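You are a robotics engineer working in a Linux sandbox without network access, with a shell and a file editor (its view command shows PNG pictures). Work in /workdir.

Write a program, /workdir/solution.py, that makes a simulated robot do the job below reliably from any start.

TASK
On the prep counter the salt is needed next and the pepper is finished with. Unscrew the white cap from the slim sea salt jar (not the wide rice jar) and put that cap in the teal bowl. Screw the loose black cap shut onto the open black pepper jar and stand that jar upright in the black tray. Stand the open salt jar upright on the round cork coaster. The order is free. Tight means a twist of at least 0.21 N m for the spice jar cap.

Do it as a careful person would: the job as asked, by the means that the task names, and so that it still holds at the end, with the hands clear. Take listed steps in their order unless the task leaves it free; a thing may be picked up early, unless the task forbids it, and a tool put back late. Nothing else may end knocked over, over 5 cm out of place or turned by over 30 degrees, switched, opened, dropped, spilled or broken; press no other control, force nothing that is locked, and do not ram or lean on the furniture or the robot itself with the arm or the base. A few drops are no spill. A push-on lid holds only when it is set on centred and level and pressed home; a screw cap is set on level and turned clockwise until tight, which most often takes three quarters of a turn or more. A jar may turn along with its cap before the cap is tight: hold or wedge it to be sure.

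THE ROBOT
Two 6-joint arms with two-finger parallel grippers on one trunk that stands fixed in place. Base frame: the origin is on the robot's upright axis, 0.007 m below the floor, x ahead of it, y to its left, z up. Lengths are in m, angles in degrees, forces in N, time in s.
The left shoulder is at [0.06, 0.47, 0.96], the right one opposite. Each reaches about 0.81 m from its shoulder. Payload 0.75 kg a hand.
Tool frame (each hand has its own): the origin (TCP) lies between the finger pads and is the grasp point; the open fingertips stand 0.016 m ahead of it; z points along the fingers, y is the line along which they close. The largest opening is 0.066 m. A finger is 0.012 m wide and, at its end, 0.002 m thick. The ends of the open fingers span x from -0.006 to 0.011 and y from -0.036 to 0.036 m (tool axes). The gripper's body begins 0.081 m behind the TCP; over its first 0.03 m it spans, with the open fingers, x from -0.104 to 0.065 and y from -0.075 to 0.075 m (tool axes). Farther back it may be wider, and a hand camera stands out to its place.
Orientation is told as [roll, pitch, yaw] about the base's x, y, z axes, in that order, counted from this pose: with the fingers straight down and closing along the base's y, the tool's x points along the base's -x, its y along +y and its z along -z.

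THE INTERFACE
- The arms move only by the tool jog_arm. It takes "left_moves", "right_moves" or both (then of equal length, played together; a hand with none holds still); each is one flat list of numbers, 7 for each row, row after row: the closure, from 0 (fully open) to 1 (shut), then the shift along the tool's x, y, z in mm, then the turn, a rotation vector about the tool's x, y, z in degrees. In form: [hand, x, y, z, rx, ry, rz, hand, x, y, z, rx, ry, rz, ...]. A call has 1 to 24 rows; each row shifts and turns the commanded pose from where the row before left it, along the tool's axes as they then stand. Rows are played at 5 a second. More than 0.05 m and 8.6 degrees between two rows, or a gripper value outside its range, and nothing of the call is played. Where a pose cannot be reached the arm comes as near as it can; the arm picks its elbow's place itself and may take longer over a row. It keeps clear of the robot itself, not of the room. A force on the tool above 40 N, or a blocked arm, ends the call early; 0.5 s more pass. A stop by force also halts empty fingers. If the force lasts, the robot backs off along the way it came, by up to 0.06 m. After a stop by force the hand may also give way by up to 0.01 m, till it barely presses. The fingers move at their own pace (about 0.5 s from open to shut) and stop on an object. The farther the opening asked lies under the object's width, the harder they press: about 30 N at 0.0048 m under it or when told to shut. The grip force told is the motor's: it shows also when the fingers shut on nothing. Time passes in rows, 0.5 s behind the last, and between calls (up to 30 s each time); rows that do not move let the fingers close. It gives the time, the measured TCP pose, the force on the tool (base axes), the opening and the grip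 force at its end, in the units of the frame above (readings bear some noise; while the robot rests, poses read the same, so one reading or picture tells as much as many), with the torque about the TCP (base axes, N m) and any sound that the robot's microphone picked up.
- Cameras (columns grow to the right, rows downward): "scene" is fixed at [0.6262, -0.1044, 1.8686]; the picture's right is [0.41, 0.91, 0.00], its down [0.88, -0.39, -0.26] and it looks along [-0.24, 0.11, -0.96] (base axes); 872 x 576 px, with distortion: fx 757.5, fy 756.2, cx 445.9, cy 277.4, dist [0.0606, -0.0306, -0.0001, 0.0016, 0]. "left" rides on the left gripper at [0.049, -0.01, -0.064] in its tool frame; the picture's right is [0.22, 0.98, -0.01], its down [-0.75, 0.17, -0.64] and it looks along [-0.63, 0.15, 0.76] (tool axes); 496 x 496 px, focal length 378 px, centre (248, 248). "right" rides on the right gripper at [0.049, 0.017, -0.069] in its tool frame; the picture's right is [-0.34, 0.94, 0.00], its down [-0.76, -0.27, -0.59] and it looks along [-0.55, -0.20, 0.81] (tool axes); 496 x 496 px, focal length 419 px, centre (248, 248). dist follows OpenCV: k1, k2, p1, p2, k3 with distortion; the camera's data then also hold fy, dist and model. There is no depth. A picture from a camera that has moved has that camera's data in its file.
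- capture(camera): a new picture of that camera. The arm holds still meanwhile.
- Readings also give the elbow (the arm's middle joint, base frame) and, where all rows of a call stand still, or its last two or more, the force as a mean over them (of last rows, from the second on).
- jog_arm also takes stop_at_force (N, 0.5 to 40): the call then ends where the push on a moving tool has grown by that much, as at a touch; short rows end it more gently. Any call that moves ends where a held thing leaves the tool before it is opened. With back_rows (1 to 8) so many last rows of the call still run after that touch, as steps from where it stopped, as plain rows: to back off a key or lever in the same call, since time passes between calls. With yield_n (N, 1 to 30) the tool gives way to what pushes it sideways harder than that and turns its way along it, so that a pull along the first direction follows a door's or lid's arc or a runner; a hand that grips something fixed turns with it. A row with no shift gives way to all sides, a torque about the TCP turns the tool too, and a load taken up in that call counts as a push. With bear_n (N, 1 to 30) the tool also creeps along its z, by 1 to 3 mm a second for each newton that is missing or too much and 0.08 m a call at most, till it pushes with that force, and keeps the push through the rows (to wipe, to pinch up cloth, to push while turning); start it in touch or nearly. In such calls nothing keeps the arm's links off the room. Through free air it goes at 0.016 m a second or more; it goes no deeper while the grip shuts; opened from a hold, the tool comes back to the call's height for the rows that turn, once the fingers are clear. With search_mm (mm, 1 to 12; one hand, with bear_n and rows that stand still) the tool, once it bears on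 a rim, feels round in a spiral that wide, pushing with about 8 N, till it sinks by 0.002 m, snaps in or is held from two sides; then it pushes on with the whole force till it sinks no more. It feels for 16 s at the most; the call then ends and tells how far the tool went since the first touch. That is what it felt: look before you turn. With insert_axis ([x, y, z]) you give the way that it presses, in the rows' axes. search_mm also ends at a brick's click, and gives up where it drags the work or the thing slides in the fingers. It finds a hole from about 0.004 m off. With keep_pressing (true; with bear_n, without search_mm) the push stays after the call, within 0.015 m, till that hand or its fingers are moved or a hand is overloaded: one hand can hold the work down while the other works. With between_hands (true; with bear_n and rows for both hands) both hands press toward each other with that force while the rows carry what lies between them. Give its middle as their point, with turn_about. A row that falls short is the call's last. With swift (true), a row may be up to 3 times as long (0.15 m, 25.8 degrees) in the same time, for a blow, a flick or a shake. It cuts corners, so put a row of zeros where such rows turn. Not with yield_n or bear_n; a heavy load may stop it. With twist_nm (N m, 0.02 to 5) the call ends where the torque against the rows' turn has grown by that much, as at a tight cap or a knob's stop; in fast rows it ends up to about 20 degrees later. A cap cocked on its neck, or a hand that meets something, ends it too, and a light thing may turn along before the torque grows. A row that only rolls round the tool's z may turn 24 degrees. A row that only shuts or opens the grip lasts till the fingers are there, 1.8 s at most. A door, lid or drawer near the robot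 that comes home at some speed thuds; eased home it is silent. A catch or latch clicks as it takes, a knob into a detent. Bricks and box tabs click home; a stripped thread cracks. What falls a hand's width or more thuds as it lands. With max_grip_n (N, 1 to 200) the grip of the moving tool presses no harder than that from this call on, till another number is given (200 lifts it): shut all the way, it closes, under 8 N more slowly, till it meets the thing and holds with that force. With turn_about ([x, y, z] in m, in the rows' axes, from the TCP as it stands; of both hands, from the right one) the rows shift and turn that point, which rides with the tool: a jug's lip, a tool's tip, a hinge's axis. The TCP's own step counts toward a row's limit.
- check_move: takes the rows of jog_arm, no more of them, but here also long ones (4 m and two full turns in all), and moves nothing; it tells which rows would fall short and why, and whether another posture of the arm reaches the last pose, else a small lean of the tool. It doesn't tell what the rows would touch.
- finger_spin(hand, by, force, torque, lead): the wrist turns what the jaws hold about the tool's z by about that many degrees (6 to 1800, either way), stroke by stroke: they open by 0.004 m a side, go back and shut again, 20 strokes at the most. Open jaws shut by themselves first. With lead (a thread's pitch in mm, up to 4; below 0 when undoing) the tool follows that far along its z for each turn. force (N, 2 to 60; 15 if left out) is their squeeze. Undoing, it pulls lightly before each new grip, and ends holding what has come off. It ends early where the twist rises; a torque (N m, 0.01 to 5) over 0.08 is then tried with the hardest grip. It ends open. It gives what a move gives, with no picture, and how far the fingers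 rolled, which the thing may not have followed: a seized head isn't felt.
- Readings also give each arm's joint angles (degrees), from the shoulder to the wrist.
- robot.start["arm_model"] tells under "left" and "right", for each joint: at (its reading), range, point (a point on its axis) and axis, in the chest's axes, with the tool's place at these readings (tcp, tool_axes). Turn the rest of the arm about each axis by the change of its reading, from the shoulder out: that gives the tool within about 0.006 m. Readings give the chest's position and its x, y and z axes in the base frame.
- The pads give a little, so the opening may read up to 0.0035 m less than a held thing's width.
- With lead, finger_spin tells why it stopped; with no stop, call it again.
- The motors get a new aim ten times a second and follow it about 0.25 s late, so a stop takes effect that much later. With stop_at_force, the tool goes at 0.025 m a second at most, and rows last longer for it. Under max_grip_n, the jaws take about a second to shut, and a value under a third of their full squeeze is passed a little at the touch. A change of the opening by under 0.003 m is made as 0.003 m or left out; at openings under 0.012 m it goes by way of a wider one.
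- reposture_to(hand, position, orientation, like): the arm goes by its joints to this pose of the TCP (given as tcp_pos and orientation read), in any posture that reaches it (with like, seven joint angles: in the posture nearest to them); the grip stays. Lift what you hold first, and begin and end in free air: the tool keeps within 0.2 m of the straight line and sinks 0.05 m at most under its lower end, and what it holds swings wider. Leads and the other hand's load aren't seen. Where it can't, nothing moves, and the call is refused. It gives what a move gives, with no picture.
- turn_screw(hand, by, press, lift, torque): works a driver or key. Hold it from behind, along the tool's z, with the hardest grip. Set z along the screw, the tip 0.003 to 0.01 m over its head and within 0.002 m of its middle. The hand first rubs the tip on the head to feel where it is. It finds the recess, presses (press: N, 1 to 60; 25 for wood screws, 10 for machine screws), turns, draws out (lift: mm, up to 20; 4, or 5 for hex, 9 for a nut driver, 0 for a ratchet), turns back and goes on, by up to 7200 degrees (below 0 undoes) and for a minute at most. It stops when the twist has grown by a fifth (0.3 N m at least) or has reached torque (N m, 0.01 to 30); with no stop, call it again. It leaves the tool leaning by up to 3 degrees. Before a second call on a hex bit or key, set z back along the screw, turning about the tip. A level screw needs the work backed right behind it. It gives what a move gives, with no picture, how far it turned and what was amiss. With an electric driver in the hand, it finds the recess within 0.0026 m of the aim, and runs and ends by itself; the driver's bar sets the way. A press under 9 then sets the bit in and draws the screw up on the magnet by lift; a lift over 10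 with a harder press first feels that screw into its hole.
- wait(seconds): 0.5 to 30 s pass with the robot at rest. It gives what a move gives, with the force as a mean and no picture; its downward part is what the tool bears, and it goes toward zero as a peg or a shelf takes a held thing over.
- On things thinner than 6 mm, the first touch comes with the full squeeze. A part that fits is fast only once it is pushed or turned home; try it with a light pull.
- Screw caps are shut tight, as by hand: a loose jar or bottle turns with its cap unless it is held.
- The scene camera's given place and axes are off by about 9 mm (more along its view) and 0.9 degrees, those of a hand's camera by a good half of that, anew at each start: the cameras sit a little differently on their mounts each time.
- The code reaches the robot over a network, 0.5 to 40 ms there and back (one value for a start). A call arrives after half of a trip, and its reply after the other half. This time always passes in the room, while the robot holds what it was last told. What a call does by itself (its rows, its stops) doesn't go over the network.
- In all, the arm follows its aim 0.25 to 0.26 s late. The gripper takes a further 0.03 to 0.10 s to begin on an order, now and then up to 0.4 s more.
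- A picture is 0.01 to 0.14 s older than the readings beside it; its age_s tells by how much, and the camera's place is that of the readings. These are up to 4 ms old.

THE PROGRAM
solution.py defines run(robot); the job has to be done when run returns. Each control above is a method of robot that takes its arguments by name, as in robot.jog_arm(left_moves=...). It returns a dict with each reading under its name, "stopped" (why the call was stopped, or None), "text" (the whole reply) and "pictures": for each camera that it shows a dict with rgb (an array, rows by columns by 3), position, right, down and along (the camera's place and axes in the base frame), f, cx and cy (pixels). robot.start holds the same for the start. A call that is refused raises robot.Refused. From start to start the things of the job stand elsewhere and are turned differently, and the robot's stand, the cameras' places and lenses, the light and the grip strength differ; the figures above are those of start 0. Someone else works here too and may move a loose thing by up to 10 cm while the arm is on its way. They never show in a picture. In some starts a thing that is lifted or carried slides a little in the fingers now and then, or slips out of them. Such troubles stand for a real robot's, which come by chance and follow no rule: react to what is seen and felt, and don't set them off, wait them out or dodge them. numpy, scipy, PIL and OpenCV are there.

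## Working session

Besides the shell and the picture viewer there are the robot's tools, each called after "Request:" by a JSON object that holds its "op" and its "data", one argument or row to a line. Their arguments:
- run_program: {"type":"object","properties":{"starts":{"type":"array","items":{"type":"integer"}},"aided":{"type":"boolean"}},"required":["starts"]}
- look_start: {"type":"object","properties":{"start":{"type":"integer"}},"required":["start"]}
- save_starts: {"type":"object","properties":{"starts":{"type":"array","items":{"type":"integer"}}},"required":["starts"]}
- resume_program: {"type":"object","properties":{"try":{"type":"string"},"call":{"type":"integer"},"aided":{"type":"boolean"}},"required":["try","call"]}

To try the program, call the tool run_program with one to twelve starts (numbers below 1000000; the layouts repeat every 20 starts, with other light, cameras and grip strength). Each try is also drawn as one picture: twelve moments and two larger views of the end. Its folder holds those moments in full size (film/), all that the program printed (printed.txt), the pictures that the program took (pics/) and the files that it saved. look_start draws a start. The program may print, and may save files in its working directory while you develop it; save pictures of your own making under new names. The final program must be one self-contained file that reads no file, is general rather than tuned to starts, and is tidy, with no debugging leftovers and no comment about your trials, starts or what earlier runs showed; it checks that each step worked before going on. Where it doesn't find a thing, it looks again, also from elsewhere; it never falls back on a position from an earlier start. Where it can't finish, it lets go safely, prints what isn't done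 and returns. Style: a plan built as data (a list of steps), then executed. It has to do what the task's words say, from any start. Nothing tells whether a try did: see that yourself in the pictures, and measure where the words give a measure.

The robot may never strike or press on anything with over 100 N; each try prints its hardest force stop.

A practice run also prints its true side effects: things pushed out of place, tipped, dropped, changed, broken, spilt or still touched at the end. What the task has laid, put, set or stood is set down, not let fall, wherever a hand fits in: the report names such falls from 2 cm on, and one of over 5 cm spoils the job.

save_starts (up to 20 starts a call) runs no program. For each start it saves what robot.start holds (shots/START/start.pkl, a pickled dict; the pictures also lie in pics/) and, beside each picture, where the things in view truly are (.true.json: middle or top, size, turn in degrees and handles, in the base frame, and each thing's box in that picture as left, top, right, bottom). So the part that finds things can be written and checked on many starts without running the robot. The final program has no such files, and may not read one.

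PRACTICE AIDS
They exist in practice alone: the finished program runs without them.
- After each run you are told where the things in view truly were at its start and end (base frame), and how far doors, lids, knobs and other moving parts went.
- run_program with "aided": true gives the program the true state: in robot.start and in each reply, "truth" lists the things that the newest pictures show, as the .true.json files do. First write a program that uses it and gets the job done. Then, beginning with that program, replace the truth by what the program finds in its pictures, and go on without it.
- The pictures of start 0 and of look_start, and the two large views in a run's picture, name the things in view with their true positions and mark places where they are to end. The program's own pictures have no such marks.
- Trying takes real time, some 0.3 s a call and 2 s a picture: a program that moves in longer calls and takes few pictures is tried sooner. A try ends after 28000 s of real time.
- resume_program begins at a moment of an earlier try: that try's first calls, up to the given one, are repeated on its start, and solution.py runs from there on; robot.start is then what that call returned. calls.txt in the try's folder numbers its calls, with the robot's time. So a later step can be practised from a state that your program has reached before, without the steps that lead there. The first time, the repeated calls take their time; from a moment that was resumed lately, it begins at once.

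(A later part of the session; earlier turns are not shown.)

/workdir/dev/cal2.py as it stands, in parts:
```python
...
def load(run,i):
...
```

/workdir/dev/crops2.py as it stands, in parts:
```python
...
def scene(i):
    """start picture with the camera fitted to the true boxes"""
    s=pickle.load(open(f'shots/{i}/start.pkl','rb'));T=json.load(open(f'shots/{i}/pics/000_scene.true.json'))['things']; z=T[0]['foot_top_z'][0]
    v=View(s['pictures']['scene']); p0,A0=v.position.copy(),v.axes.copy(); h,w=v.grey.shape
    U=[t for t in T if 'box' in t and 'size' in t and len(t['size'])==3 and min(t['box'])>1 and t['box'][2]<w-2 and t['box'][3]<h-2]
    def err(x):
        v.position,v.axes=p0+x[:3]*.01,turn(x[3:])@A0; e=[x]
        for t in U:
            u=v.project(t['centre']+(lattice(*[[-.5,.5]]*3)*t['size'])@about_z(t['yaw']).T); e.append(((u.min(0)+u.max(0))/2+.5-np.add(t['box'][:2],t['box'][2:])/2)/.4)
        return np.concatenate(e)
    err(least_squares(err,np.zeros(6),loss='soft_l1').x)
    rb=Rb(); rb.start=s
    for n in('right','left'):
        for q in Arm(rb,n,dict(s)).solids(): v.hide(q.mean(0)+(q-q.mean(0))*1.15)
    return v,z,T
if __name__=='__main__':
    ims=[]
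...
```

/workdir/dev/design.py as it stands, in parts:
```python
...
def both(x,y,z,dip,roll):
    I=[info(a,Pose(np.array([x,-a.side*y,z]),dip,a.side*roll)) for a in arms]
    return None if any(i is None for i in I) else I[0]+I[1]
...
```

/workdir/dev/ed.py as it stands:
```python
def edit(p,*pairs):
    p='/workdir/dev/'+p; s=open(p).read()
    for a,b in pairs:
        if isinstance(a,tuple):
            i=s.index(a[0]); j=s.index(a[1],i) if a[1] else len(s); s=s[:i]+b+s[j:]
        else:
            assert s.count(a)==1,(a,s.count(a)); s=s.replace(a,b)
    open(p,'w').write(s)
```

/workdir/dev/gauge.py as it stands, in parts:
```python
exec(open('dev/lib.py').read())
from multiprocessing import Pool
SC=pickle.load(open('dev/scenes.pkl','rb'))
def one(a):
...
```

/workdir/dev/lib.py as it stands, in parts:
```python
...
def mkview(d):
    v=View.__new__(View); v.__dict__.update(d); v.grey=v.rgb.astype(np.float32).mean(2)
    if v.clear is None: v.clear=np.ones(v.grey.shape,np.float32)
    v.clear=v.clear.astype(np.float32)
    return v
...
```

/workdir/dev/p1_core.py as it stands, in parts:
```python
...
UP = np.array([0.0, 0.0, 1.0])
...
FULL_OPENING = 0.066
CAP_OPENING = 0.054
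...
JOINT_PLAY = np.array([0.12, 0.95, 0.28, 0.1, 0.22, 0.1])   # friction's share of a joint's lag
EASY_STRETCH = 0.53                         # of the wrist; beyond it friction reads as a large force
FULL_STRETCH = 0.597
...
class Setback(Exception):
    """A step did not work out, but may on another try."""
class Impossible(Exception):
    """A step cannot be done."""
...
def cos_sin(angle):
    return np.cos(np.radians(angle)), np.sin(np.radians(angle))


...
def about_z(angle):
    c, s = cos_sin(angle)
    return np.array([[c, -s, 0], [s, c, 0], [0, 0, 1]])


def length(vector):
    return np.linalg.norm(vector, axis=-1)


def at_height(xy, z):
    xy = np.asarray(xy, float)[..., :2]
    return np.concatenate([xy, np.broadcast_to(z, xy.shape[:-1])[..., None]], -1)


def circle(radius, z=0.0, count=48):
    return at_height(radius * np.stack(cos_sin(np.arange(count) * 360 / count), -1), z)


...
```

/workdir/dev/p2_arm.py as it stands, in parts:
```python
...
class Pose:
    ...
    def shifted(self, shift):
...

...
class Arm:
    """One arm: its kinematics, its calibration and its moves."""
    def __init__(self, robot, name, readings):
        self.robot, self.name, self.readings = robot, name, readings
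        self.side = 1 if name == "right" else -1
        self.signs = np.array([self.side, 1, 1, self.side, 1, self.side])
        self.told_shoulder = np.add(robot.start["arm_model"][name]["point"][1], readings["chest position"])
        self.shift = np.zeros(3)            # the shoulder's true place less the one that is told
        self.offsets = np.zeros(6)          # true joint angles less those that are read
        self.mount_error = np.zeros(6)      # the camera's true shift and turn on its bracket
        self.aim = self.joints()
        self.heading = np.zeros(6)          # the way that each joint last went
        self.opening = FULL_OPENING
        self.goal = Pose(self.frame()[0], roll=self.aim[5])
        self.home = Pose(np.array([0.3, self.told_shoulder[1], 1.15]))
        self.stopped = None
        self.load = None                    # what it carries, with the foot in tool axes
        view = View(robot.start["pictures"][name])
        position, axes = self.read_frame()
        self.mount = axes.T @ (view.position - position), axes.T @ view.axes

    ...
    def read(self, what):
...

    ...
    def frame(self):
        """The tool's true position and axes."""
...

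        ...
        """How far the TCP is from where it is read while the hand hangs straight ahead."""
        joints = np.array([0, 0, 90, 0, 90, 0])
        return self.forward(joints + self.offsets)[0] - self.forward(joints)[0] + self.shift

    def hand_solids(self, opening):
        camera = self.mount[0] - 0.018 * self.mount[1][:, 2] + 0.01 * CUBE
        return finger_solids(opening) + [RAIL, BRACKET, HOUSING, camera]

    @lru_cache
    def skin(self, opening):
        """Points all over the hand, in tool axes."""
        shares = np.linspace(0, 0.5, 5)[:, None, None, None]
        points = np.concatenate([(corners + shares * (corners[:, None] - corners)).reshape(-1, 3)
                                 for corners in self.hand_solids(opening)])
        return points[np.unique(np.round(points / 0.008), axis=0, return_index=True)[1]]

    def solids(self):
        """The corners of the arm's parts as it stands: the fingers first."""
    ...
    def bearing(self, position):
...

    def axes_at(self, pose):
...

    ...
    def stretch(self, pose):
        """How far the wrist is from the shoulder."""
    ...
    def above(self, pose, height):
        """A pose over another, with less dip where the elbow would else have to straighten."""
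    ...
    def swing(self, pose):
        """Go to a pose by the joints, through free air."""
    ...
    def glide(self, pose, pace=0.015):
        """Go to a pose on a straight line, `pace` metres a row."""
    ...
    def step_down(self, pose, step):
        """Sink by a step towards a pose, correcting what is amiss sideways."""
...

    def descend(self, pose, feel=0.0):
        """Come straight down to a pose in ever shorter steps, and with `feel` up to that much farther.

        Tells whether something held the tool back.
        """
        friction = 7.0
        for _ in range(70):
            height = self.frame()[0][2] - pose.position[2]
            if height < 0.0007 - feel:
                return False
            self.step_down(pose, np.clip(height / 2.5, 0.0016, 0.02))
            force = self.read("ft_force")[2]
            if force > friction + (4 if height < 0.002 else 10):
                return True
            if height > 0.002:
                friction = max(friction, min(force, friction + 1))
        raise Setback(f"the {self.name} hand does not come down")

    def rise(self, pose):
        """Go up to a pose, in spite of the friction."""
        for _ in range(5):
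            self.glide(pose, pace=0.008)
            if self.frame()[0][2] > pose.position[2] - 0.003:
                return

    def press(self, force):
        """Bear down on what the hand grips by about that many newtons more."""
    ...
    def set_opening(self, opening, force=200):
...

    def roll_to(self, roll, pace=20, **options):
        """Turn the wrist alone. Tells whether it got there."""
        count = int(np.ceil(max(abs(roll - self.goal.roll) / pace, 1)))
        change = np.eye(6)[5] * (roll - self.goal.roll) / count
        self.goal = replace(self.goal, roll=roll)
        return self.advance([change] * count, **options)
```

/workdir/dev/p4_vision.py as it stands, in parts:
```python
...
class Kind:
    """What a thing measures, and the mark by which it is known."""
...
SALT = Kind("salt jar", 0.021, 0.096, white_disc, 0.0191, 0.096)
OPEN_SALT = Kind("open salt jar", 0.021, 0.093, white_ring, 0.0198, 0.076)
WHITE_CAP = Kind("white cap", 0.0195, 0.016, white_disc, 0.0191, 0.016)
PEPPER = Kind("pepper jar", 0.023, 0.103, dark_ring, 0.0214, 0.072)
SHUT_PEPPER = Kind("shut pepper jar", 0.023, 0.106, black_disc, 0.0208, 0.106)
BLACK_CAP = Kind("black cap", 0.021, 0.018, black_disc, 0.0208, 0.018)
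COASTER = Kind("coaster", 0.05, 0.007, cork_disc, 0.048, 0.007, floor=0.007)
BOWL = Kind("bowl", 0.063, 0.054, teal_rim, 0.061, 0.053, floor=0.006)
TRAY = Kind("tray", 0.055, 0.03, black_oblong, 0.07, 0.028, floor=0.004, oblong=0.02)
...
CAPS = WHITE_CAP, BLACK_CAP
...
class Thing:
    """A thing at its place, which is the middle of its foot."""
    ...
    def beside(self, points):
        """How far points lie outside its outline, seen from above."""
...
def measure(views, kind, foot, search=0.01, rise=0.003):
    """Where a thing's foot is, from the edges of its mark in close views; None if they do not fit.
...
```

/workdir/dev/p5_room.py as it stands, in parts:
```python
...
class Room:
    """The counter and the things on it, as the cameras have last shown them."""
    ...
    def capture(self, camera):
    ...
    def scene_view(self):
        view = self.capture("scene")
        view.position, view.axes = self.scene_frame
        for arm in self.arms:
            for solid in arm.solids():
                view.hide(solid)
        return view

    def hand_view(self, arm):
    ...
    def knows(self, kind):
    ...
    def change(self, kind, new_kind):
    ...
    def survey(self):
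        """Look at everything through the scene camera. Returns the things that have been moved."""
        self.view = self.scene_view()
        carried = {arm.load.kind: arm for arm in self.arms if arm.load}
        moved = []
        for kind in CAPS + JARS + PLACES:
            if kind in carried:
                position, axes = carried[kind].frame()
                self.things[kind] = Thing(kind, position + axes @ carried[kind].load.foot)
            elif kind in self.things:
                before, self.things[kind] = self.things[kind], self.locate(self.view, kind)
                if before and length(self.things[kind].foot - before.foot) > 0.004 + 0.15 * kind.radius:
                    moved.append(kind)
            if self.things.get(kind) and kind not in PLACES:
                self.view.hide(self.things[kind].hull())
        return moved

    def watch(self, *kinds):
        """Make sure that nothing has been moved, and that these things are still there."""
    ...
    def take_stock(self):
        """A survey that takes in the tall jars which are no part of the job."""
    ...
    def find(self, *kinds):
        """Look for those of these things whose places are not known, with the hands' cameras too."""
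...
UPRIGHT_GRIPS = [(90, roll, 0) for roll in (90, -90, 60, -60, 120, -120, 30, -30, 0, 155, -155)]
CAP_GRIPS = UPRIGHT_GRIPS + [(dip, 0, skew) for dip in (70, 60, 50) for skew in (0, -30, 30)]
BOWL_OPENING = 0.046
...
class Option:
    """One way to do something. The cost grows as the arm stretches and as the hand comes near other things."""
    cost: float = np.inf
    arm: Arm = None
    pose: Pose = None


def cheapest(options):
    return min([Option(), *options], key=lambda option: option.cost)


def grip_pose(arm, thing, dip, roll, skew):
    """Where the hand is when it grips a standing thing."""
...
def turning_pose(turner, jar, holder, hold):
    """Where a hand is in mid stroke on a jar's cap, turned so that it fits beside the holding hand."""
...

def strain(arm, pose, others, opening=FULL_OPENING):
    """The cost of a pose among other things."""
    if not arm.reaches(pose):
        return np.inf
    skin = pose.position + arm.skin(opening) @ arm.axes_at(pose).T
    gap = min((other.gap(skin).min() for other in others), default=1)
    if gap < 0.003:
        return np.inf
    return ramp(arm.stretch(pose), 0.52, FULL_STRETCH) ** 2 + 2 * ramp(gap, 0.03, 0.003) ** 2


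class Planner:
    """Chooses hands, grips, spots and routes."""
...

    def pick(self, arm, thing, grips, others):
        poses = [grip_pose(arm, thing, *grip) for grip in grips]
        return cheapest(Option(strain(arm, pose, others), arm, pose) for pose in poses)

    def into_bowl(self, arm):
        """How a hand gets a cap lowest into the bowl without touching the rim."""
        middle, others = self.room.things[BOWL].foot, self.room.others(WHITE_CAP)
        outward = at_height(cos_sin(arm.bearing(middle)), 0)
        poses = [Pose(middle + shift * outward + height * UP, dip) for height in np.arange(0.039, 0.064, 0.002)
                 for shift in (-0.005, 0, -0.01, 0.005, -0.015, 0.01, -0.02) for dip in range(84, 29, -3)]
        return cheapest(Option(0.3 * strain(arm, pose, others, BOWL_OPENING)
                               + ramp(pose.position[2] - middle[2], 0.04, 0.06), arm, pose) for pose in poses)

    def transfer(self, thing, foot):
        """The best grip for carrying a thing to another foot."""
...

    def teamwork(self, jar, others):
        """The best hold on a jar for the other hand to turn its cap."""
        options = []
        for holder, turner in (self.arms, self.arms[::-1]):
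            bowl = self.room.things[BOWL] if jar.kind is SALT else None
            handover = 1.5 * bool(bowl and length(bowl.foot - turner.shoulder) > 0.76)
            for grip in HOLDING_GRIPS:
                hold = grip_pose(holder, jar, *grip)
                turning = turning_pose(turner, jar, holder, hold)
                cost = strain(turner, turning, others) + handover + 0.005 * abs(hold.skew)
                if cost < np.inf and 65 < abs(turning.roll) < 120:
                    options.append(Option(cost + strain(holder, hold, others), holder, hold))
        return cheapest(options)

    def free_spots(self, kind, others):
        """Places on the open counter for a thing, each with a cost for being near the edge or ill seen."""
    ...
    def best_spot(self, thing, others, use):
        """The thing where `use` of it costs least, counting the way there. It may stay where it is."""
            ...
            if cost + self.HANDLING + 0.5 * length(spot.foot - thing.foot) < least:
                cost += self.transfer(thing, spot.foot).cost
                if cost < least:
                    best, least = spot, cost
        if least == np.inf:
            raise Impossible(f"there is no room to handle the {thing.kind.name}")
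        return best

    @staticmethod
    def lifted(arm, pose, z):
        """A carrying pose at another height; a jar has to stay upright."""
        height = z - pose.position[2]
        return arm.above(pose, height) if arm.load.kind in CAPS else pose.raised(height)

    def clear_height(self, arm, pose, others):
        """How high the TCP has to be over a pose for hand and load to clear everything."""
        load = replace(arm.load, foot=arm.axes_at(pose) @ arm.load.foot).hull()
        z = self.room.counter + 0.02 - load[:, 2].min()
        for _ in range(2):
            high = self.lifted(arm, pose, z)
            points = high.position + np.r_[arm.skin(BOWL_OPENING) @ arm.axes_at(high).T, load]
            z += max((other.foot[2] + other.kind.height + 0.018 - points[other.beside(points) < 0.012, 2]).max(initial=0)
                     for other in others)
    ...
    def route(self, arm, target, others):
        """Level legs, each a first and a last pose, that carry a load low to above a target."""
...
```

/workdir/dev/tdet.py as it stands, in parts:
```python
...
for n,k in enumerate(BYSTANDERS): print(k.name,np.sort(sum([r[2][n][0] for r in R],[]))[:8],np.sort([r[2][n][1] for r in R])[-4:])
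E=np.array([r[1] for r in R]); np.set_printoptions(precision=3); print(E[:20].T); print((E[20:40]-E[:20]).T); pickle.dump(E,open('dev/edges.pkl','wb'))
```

```bash
cd /workdir && cat > dev/p6_job.py <<'E'
# ---------------------------------------------------------------- the job

class Job:
    """The actions that the plan is made of, and their checks."""
    TRAVEL_HEIGHT = 0.185
    STROKE = 40.0           # how far a hand turns a cap to each side of mid stroke
    PRESS = 10.0            # N on a cap, which help to keep its jar from turning
    TIGHT = 0.42            # N m as read; the wrist reads high, and 0.21 must be certain
    FIRM = 0.32             # enough where the jar begins to turn along

    def __init__(self, robot):
        readings = dict(robot.start)
        self.arms = [Arm(robot, name, readings) for name in ("right", "left")]
        self.room = Room(robot, self.arms)
        self.things = self.room.things
        self.planner = Planner(self.room)
        self.hold = None        # the option by which a hand is holding a jar steady
        self.tight = False

    # ------------------------------------------------ moving about

    def partner(self, arm):
        return self.arms[arm is self.arms[0]]

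    def obstacles(self, kind):
        return self.room.others(kind) + (holding_hand(self.hold, self.room.counter) if self.hold else [])

    def overhead(self, arm, pose):
        return arm.above(pose, self.room.counter + self.TRAVEL_HEIGHT - pose.position[2])

    def travel(self, arm, pose):
        if arm.goal.position[2] < self.room.counter + self.TRAVEL_HEIGHT - 0.005:
            arm.rise(self.overhead(arm, arm.goal))
        arm.swing(pose)

    def hover(self, arm, kind, pose, opening):
        """Bring an open hand over a thing, and see that the thing is still there."""
        self.travel(arm, self.overhead(arm, pose))
        arm.set_opening(opening)
        self.room.watch(kind)

    def inspect(self, arm, kind, pose, height):
        """Measure a thing closely from above a grip on it, from two sides. Returns that grip, corrected."""
        about = replace(pose, roll=np.clip(pose.roll - np.copysign(180, pose.roll), -162, 162))
        self.hover(arm, kind, about, FULL_OPENING)
        arm.reach_down(about, height)
        views = [self.room.hand_view(arm)]
        arm.roll_to(pose.roll)
        views.append(self.room.hand_view(arm))
        thing = self.things[kind]
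        foot = measure(views, kind, thing.foot)
        if foot is None:
            raise Setback(f"a close look does not show the {kind.name}")
        self.things[kind] = replace(thing, foot=at_height(foot, thing.foot[2]))
        return pose.shifted(at_height(foot - thing.foot, 0))

    # ------------------------------------------------ picking up and setting down

    def close_on(self, arm, kind):
        if abs(arm.set_opening(0) + 0.0015 - 2 * kind.radius) > 0.003:
            arm.set_opening(FULL_OPENING)
            raise Setback(f"the fingers did not meet the {kind.name}")

    def pick_up(self, kind, option):
        arm, pose = option.arm, option.pose
        if pose.dip == 90:
            pose = self.inspect(arm, kind, pose, 0.056)
            arm.set_opening(CAP_OPENING)
        else:
            self.hover(arm, kind, pose, FULL_OPENING)
        arm.reach_down(pose)
        self.close_on(arm, kind)
        arm.take(self.things[kind])

    def carry(self, arm, target, *kinds):
        """Take a load to above a target, watching the counter and these things on the way."""
        for first, last in self.planner.route(arm, target, self.obstacles(arm.load.kind)):
            arm.rise(first)
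            arm.glide(last)
            self.room.watch(*kinds)

    def set_down(self, arm, pose, *kinds):
        self.carry(arm, pose, *kinds)
        arm.descend(pose, 0.004, feel=0.012)
        self.release(arm, CAP_OPENING if arm.load.kind in CAPS else FULL_OPENING)

    def release(self, arm, opening):
        self.things[arm.load.kind], arm.load = arm.carried(), None
        arm.set_opening(opening)

    def relay(self, kind, foot, *kinds):
        """Bring a thing to another foot, unless it stands there."""
        if length(foot - self.things[kind].foot) > 0.01:
            option = self.planner.transfer(self.things[kind], foot).required(f"bring the {kind.name} across")
            self.pick_up(kind, option)
            self.set_down(option.arm, option.arm.placing(foot), *kinds)
            self.clear_hands(kind)

    def clear_hands(self, *kinds):
        """Set down what is carried, park both arms, and look at the counter until these things are found."""
        for arm in sorted(self.arms, key=lambda each: bool(self.hold and each is self.hold.arm)):
            if arm.bears():
                self.room.survey()
                self.set_down(arm, self.planner.aside(arm, self.obstacles(arm.load.kind)).pose)
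            if arm.opening == 0:
                arm.set_opening(FULL_OPENING)
            if arm.goal is not arm.home:
                self.travel(arm, arm.home)
        self.hold = None
        self.room.take_stock()
        self.room.find(*kinds)

    def hands_are_clear(self):
        return all(arm.goal is arm.home and not arm.load for arm in self.arms)

    def recover(self):
        if not any(arm.bears() for arm in self.arms):
            self.clear_hands()

    # ------------------------------------------------ holding a jar and turning its cap

    def work_spot(self, kind, others):
        """Where both hands can best work on a jar, and how it is held there."""
        spot = self.planner.best_spot(self.things[kind], others, lambda jar: self.planner.teamwork(jar, others).cost)
        return spot, self.planner.teamwork(spot, others)

    def steady(self, spot, hold):
        """Hold a jar at a spot. Returns the other arm and its turning pose."""
        self.relay(spot.kind, spot.foot)
        jar, holder, turner = self.things[spot.kind], hold.arm, self.partner(hold.arm)
        pose = hold.pose.shifted(jar.foot - spot.foot)
        self.hover(holder, jar.kind, pose, FULL_OPENING)
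        holder.reach_down(pose)
        self.close_on(holder, jar.kind)
        self.hold = replace(hold, pose=pose)
        return turner, turning_pose(turner, jar, holder, pose)

    def reach_for_cap(self, kind):
        """Hold a shut jar and bring the other hand's fingers round its cap."""
        self.clear_hands(kind)
        turner, turning = self.steady(*self.work_spot(kind, self.room.others(kind)))
        turning = self.inspect(turner, kind, turning, 0.036)
        turner.set_opening(CAP_OPENING)
        turner.reach_down(turning)

    def strokes(self, kind, cap, way):
        """Grip a held jar's cap anew for stroke after stroke; yields the arm and the roll to turn to."""
        turner = self.partner(self.hold.arm)
        middle = turning_pose(turner, self.things[kind], self.hold.arm, self.hold.pose).roll
        for _ in range(14):
            turner.set_opening(CAP_OPENING)
            turner.roll_to(middle - way * self.STROKE)
            self.close_on(turner, cap)
            yield turner, middle + way * self.STROKE
        raise Setback(f"the {cap.name} turns on and on")

    def twist(self, turner, end, limit):
        """Press on a cap and turn it in short steps, up to a twist or until its jar gives way.

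        Returns the twists that were felt, less the wrist's own friction.
        """
        way, start, twists = np.sign(end - turner.goal.roll), turner.frame()[0], [0.0]
        turner.press(self.PRESS)
        while (way * (end - turner.goal.roll) > 1 and twists[-1] < limit and not turner.stopped
               and length((turner.frame()[0] - start)[:2]) < 0.006):
            step = min(abs(end - turner.goal.roll), 4 if twists[-1] > 0.2 else 10)
            turner.roll_to(turner.goal.roll + way * step, pace=5)
            twists.append(way * turner.read("torque")[2] - WRIST_FRICTION)
        turner.roll_to(turner.goal.roll - way * WRIST_GIVE * max(twists[-1], 0))
        turner.press(-self.PRESS)
        return twists

    def lifts_off(self, turner):
        """Pull gently at a gripped cap. Tells whether it came away without its jar."""
        seat, holder = turner.pose(), self.hold.arm
        rest = holder.frame()[0][2]
        for height in np.arange(0.003, 0.022, 0.003):
            turner.glide(turner.above(seat, height))
            if holder.frame()[0][2] > rest + 0.003 or turner.frame()[0][2] < seat.position[2] + height - 0.011:
                turner.descend(seat, 0.0, feel=0.003)
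                return False
        return True

    def seat(self, turner, pose):
        """Lower a cap over a jar's neck, trying a little to each side where it meets the rim."""
        for miss in [np.zeros(3), *circle(0.0013, count=4), *circle(0.0022, count=4) @ about_z(45)]:
            turner.rise(turner.above(turner.goal, pose.position[2] + 0.055 - turner.goal.position[2]))
            turner.descend(pose.shifted(miss), 0.016, feel=0.022)
            if turner.frame()[0][2] < pose.position[2] + 0.005:
                return
        raise Setback("the cap does not go over the neck")

    # ------------------------------------------------ the plan's actions and checks

    def calibrate(self):
        for arm in self.arms:
            arm.swing(arm.home)
        self.room.calibrate()

    def is_calibrated(self):
        return self.room.edge is not None

    def unscrew(self, jar, cap, open_jar):
        self.reach_for_cap(jar)
        for count, (turner, end) in enumerate(self.strokes(jar, cap, -1)):
            if count == 0 and self.twist(turner, end, 1.2)[-1] > 0.2:
                raise Setback(f"the {jar.name} turns along with its cap")
            turner.roll_to(end, pace=10)
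            if count >= 5 and count % 2:
                loose = Thing(cap, at_height(turner.frame()[0], self.things[jar].foot[2] + jar.height - 0.013))
                turner.take(loose)
                if self.lifts_off(turner):
                    self.room.change(jar, open_jar)
                    self.things[cap] = turner.carried()
                    return
                turner.load = None

    def set_cap_on(self, jar, cap, shut_jar):
        self.clear_hands(jar, cap)
        others = self.room.others(jar, cap)
        spot, hold = self.work_spot(jar, others)
        around = others + [spot] + holding_hand(hold, self.room.counter)

        def fetching(lying):
            return (2 * self.planner.upright_pick(self.partner(hold.arm), lying, around).cost
                    + length(lying.foot - spot.foot))

        self.relay(cap, self.planner.best_spot(self.things[cap], around + [self.things[jar]], fetching).foot)
        turner, turning = self.steady(spot, hold)
        turning = self.inspect(turner, jar, replace(turning, roll=turning.roll - self.STROKE), 0.027)
        option = self.planner.upright_pick(turner, self.things[cap], self.obstacles(cap))
        self.pick_up(cap, option.required(f"pick up the {cap.name}"))
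        turning = turning.shifted(-turner.axes_at(turning)[:, 0] * turner.load.foot[0])
        self.carry(turner, turning)
        self.seat(turner, turning)
        turner.load = None
        del self.things[cap]
        self.room.change(jar, shut_jar)

    def has_become(self, jar, cap, changed_jar):
        return changed_jar in self.things

    def tighten(self, jar, cap):
        if not self.hold or jar not in self.things:
            self.reach_for_cap(jar)
        for turner, end in self.strokes(jar, cap, 1):
            twists = self.twist(turner, end, self.TIGHT)
            if max(twists) > (self.FIRM if end - turner.goal.roll > 4 or min(twists[-6:]) > self.FIRM else self.TIGHT):
                self.tight = True
                return

    def is_tight(self, jar, cap):
        return self.tight

    def put(self, kind, place):
        """Bring a thing into or onto a place, by way of the counter where no hand reaches both."""
        option = cheapest(self.planner.delivery(arm, place) for arm in self.arms
                          if arm.load and arm.load.kind is kind and self.room.knows(place))
        if option.arm is None:
            self.clear_hands(kind, place)
            if self.is_in(kind, place):
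                return
            self.relay(kind, self.planner.stopover(self.things[kind], place).foot)
            pick = self.planner.pick_for(self.things[kind], place).required(f"reach the {place.name}")
            self.pick_up(kind, pick)
            option = self.planner.delivery(pick.arm, place).required(f"reach the {place.name}")
        if place is BOWL:
            self.carry(option.arm, option.pose, place)
            option.arm.descend(option.pose, 0.01, feel=0.01)
            self.release(option.arm, BOWL_OPENING)
        else:
            self.set_down(option.arm, option.pose, place)
        self.clear_hands()

    def is_in(self, kind, place):
        return (self.room.knows(kind) and self.room.knows(place) and not any(arm.load for arm in self.arms)
                and self.things[place].beside(self.things[kind].foot) < -kind.radius)


# ---------------------------------------------------------------- the plan

@dataclass(frozen=True)
class Step:
    words: str
    action: object
    check: object
    things: tuple = ()

    def is_done(self, job):
        return self.check(job, *self.things)

    def carry_out(self, job, attempts=4):
        for attempt in range(attempts):
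            if self.is_done(job):
                return
            try:
                job.room.wary = attempt == 0
                if attempt:
                    job.recover()
                self.action(job, *self.things)
            except (Setback, Impossible) as trouble:
                print(f"Could not {self.words}: {trouble}.")
                if isinstance(trouble, Impossible):
                    return


PLAN = [
    Step("calibrate the cameras and arms", Job.calibrate, Job.is_calibrated),
    Step("unscrew the white cap from the salt jar", Job.unscrew, Job.has_become, (SALT, WHITE_CAP, OPEN_SALT)),
    Step("put the white cap in the bowl", Job.put, Job.is_in, (WHITE_CAP, BOWL)),
    Step("stand the open salt jar on the coaster", Job.put, Job.is_in, (OPEN_SALT, COASTER)),
    Step("set the black cap on the pepper jar", Job.set_cap_on, Job.has_become, (PEPPER, BLACK_CAP, SHUT_PEPPER)),
    Step("screw the black cap tight", Job.tighten, Job.is_tight, (SHUT_PEPPER, BLACK_CAP)),
    Step("stand the pepper jar in the tray", Job.put, Job.is_in, (SHUT_PEPPER, TRAY)),
    Step("clear the hands", Job.clear_hands, Job.hands_are_clear),
]


def run(robot):
    job = Job(robot)
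    for step in PLAN + PLAN:        # the second round takes up whatever is left or has come undone
        step.carry_out(job)
    undone = [step.words for step in PLAN if not step.is_done(job)]
    print("Not done: " + "; ".join(undone) + "." if undone else "The job is done.")
E
python3 - <<'E'
exec(open('/workdir/dev/ed.py').read())
edit('p1_core.py',('EASY_STRETCH = 0.53','WRIST_FRICTION = 0.08                       # N m that a turning wrist reads with nothing against it\nWRIST_GIVE = 4.0                            # degrees by which it trails for each N m\nEASY_STRETCH = 0.53'))
edit('p2_arm.py',
 (('    def descend','    def rise'),'''    def descend(self, pose, height, feel=0.0):
        """Come straight down to a height above a pose in ever shorter steps, and `feel` farther.

        Tells whether something held the tool back.
        """
        friction = 7.0
        for _ in range(70):
            left = self.frame()[0][2] - pose.position[2] - height
            if left < 0.0007 - feel:
                return False
            self.step_down(pose, np.clip(left / 2.5, 0.0016, 0.02))
            force = self.read("ft_force")[2]
            if force > friction + (4 if feel and left < 0.002 else 10):
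                return True
            if left > 0.002:
                friction = max(friction, min(force, friction + 1))
        raise Setback(f"the {self.name} hand does not come down")

    def reach_down(self, pose, height=0.0):
        if self.descend(pose, height) and self.frame()[0][2] > pose.position[2] + 0.004:
            raise Setback(f"the {self.name} hand met something on its way down")

'''),
 ('''    def roll_to''','''    def take(self, thing):
        """Count a gripped thing as the load. The fingers have drawn it to their middle."""
        position, axes = self.frame()
        self.load, self.grip = replace(thing, foot=axes.T @ (thing.foot - position) * [1, 0, 1]), self.goal

    def carried(self):
        position, axes = self.frame()
        return replace(self.load, foot=position + axes @ self.load.foot)

    def placing(self, foot):
        """The pose that stands the load on another foot."""
        pose = replace(self.grip, position=foot)
        return pose.shifted(-self.axes_at(pose) @ self.load.foot)

    def bears(self):
        """Whether a load is still between the fingers."""
        if self.load and self.set_opening(0) < self.load.kind.radius / 2:
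            self.load = None
        return self.load is not None

    def roll_to'''),
 ('with the foot in tool axes\n','with the foot in tool axes\n        self.grip = None                    # the pose in which it took that\n'))
edit('p5_room.py',
 ('''                position, axes = carried[kind].frame()
                self.things[kind] = Thing(kind, position + axes @ carried[kind].load.foot)
''','''                self.things[kind] = carried[kind]
'''),('{arm.load.kind: arm for','{arm.load.kind: arm.carried() for'),
 ('''        view = self.capture("scene")
''','''        if self.scene_frame is None:
            raise Impossible("the cameras are not calibrated")
        view = self.capture("scene")
'''),
 ('''    pose: Pose = None
''','''    pose: Pose = None

    def required(self, purpose):
        if self.arm is None:
            raise Setback(f"no hand can {purpose}")
        return self
'''),
 ('def strain(','''def holding_hand(hold, counter):
    """Stand-ins for the hand that holds a jar, for the other hand to keep clear of."""
    back = -at_height(cos_sin(hold.arm.bearing(hold.pose.position) + hold.pose.skew), 0)
    return [Thing(Kind("hand", radius, height, None, 0, 0), at_height(hold.pose.position + distance * back, counter))
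            for distance, radius, height in ((0.08, 0.08, 0.11), (0.125, 0.045, 0.2), (0.2, 0.05, 0.16),
                                             (0.29, 0.05, 0.2))]


def strain('''),
 (('    def pick(','    def into_bowl'),'''    @staticmethod
    def upright_pick(arm, cap, others):
        """The best grip that keeps a cap square to the tool's axis."""
        poses = [grip_pose(arm, cap, *grip) for grip in UPRIGHT_GRIPS]
        return cheapest(Option(strain(arm, pose, others, CAP_OPENING), arm, pose) for pose in poses)

'''),
 ('    def teamwork','''    def goal_foot(self, place):
        return self.room.things[place].foot + place.floor * UP

    def delivery(self, arm, place):
        """How an arm gets its load into or onto a place."""
        if place is BOWL:
            return self.into_bowl(arm, self.room.things[BOWL])
        pose = arm.placing(self.goal_foot(place))
        return Option(strain(arm, pose, self.room.others(arm.load.kind)), arm, pose)

    def pick_for(self, thing, place):
        """The best grip for bringing a thing to a place in one go."""
        if place is not BOWL:
            return self.transfer(thing, self.goal_foot(place))
        others = self.room.others(thing.kind)
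        return cheapest(Option(strain(arm, pose, others) + self.delivery(arm, BOWL).cost, arm, pose)
                        for arm in self.arms for pose in [grip_pose(arm, thing, *grip) for grip in CAP_GRIPS])

    def stopover(self, thing, place):
        """The thing where one hand can take it to a place from: as a rule, where it is."""
        if self.pick_for(thing, place).cost < 2.5:
            return thing
        return self.best_spot(thing, self.room.others(thing.kind), lambda spot: self.pick_for(spot, place).cost)

    def aside(self, arm, others):
        """The nearest good pose in which to set a load down on the counter."""
        poses = [(cost, arm.placing(spot.foot)) for cost, spot in self.free_spots(arm.load.kind, others)]
        return cheapest(Option(cost + strain(arm, pose, others) + 5 * length(pose.position - arm.goal.position),
                               arm, pose) for cost, pose in poses).required(f"set the {arm.load.kind.name} down")

    def teamwork'''),
 ('    def into_bowl(self, arm):','    @lru_cache\n    def into_bowl(self, arm, bowl):'),
 ('self.room.things[BOWL].foot, self.room.others(WHITE_CAP)','bowl.foot, self.room.others(WHITE_CAP)'))
edit('p5_room.py',('        if self.arm is None:\n','        if self.cost == np.inf:\n'))
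E
cat > dev/tplan.py <<'E'
exec(open('dev/lib.py').read())
from multiprocessing import Pool
S=[(mkview(d),z,T) for d,z,T in pickle.load(open('dev/scenes.pkl','rb'))]; E=pickle.load(open('dev/edges.pkl','rb'))
def mk(i):
    v,z,T=S[i]
    class rb: start=pickle.load(open(f'shots/{i}/start.pkl','rb'))
    j=Job(rb); r=j.room; r.counter=z; r.view=v; r.edge=E[i]
    for k,n in((SALT,0),(PEPPER,3),(BLACK_CAP,6),(COASTER,5),(BOWL,2),(TRAY,4)): r.things[k]=Thing(k,at_height(T[n]['centre'],z),T[n]['yaw'])
    r.survey=lambda:[]; r.take_stock(); return j
def one(i):
    j=mk(i); r=j.room; P=j.planner; T=r.things; t0=time.time(); out=[f'{i:2d}']
    d=lambda o:'--' if not o.arm else f'{o.arm.name[0]}{o.pose.dip:.0f}/{o.pose.skew or o.pose.roll:.0f}={o.cost:.1f}'
    def go(k,s):
        if length(s-T[k].foot)>.01: out.append(f'{d(P.transfer(T[k],s))}'); T[k]=Thing(k,s)
    try:
        s,h=j.work_spot(SALT,r.others(SALT)); go(SALT,s.foot); tu=j.partner(h.arm); out.append(f'S{s.foot[:2]*100}'.replace('  ',' ')+d(h)+' st%.3f'%tu.stretch(turning_pose(tu,s,h.arm,h.pose)))
        o=P.into_bowl(j.arms[1],T[BOWL]); out.append('| B'+d(o)+' h%.0f'%((o.pose.position[2]-r.counter)*1000)); r.change(SALT,OPEN_SALT)
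        out.append('| K'); go(OPEN_SALT,P.goal_foot(COASTER)); out.append('|')
        others=r.others(PEPPER,BLACK_CAP); s,h=j.work_spot(PEPPER,others); around=others+[s]+holding_hand(h,r.counter); tu=j.partner(h.arm)
        c=P.best_spot(T[BLACK_CAP],around+[T[PEPPER]],lambda l:2*P.upright_pick(tu,l,around).cost+length(l.foot-s.foot)); go(BLACK_CAP,c.foot); out.append('C'+d(P.upright_pick(tu,c,around)))
        go(PEPPER,s.foot); out.append(f'P{s.foot[:2]*100}'.replace('  ',' ')+d(h)); out.append('| T'); go(PEPPER,P.goal_foot(TRAY))
    except Impossible as e: out.append(str(e))
    return ' '.join(out)+' t%.0f b%d'%(time.time()-t0,len(r.bystanders))
if __name__=='__main__':
    np.set_printoptions(precision=0); print('\n'.join(Pool(2).map(one,range(20))))
E
python3 dev/tplan.py
```

```text
 0 l55/-20=0.6 S[39. 14.]r12/-20=0.1 st0.531 | Bl60/0=1.0 h43 | K l36/20=1.1 | r70/0=0.7 Cr90/120=0.0 r45/20=0.6 P[ 42. -15.]l12/20=0.3 | T l30/20=1.7 t5 b3
 1 l45/0=0.6 S[ 36. -10.]l12/20=0.1 st0.532 | Bl51/0=1.4 h51 | K r45/-20=0.6 | r90/-60=0.6 Cr90/155=0.0 r45/-20=0.7 P[ 36. -13.]l12/20=0.1 | T l36/20=1.3 t6 b4
 2 S[37. 6.]r12/-35=0.6 st0.568 | Bl57/0=1.1 h45 | K r45/-20=0.6 | r90/90=0.7 Cr90/120=0.0 r45/-20=0.6 P[ 39. -15.]l12/20=0.1 | T l36/20=1.7 t8 b5
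 3 l45/-20=0.6 S[39. 15.]r12/-20=0.1 st0.520 | Bl60/0=0.8 h39 | K l24/20=1.0 | r90/90=0.6 Cr90/90=0.0 P[ 38. -19.]l12/20=0.3 | T l30/-20=1.9 t6 b4
 4 r45/-20=0.5 S[30. 2.]r12/-20=0.5 st0.572 | Bl51/0=1.4 h51 | K r45/-20=2.4 | r70/-30=0.7 Cr90/155=0.0 r45/-20=0.6 P[ 36. -13.]l12/20=0.1 | T l36/-20=1.0 t4 b3
 5 r45/0=0.5 S[36. 9.]r12/-20=0.2 st0.540 | Bl69/0=0.7 h41 | K r45/0=0.6 | r70/0=0.7 Cr90/120=0.0 r45/-20=0.6 P[ 39. -15.]l12/20=0.1 | T l36/-20=1.7 t7 b4
 6 l55/0=0.7 S[33. 0.]r12/-20=1.0 st0.592 | Bl54/0=1.4 h51 | K r45/-20=0.6 | r90/90=0.6 Cr90/120=0.0 r45/-20=0.6 P[ 36. -18.]l12/20=0.1 | T r45/20=0.9 t6 b3
 7 l55/-20=0.6 S[38. 14.]r12/-20=0.1 st0.518 | Bl60/0=0.7 h39 | K r36/-20=2.4 | r60/-30=0.8 Cr90/90=0.0 P[ 42. -14.]l12/20=0.3 | T l30/20=1.6 t5 b4
 8 l45/20=0.6 S[32. 18.]r12/-20=0.1 st0.457 | Bl60/0=0.8 h39 | K r24/-20=0.8 | r90/-90=0.6 Cr90/90=0.0 r45/-20=0.6 P[ 41. -15.]l12/20=0.1 | T l30/20=1.3 t6 b4
 9 r30/-20=0.8 S[30. 3.]r12/-35=0.4 st0.552 | Bl69/0=0.6 h41 | K r55/0=0.9 | r70/-30=0.7 Cr90/155=0.0 r45/-20=0.6 P[ 33. -18.]l12/20=0.1 | T l30/-20=1.2 t7 b3
10 S[39. 11.]r12/-20=0.4 st0.546 | Bl72/0=0.6 h39 | K r45/0=0.7 | r90/90=0.6 Cr90/155=0.0 r45/-20=0.6 P[ 34. -16.]l12/20=0.1 | T l30/20=1.2 t8 b4
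11 l55/-20=0.6 S[38. 5.]r12/-20=0.7 st0.580 | Bl45/0=1.6 h55 | K r55/0=0.6 | r70/-30=0.7 Cr90/90=0.0 r45/-20=0.6 P[ 39. -15.]l12/20=0.1 | T l30/20=1.5 t7 b5
12 l45/20=0.6 S[42. 15.]r12/-20=0.2 st0.539 | Bl54/0=1.2 h47 | K l45/20=0.6 | r60/-30=0.8 Cr90/120=0.0 r45/-20=0.5 P[ 41. -15.]l12/20=0.1 | T l30/-20=1.4 t6 b4
13 S[35. 9.]r12/-20=0.2 st0.539 | Bl60/0=0.8 h39 | K l30/20=1.5 | r70/0=0.7 Cr90/90=0.0 r45/20=0.6 P[ 34. -18.]l12/20=0.1 | T l30/20=1.7 t7 b3
14 r45/-20=0.6 S[32. 5.]r12/-20=0.3 st0.550 | Bl54/0=1.2 h47 | K r45/-20=0.6 | r60/-30=0.7 Cr90/120=0.0 r45/-20=0.6 P[ 33. -18.]l12/20=0.1 | T l36/20=1.3 t9 b6
15 l45/-20=0.6 S[39. 14.]r12/-20=0.1 st0.525 | Bl39/0=1.7 h63 | K l24/20=0.9 | r50/-30=0.9 Cr90/90=0.0 P[ 43. -18.]l12/20=0.5 | T l24/-20=2.3 t11 b4
16 r45/-20=0.7 S[33. 9.]r12/-20=0.1 st0.525 | Bl63/0=0.9 h41 | K r45/20=0.6 | r50/30=1.4 Cl90/-60=0.4 r45/20=0.7 P[33. 9.]r12/-20=0.1 | T l55/-20=0.9 t13 b6
17 S[43. 13.]r12/-20=0.5 st0.564 | Bl51/0=1.4 h51 | K r36/-20=1.2 | r90/90=0.6 Cr90/90=0.0 r45/-20=0.6 P[ 36. -16.]l12/20=0.1 | T l30/20=1.3 t6 b4
18 r45/-20=0.6 S[34. 9.]r12/-20=0.1 st0.531 | Bl48/0=1.5 h53 | K r45/-20=0.6 | r90/90=0.9 Cr90/90=0.0 r45/-20=0.6 P[ 36. -16.]l12/20=0.1 | T l36/20=1.3 t10 b6
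19 r45/-20=0.6 S[ 38. -12.]l12/20=1.7 st0.529 | Bl60/0=0.7 h39 | K r45/-20=0.6 | r90/90=0.5 Cr90/155=0.0 r45/-20=0.6 P[ 39. -15.]l12/20=0.1 | T r45/20=0.9 t6 b4
```

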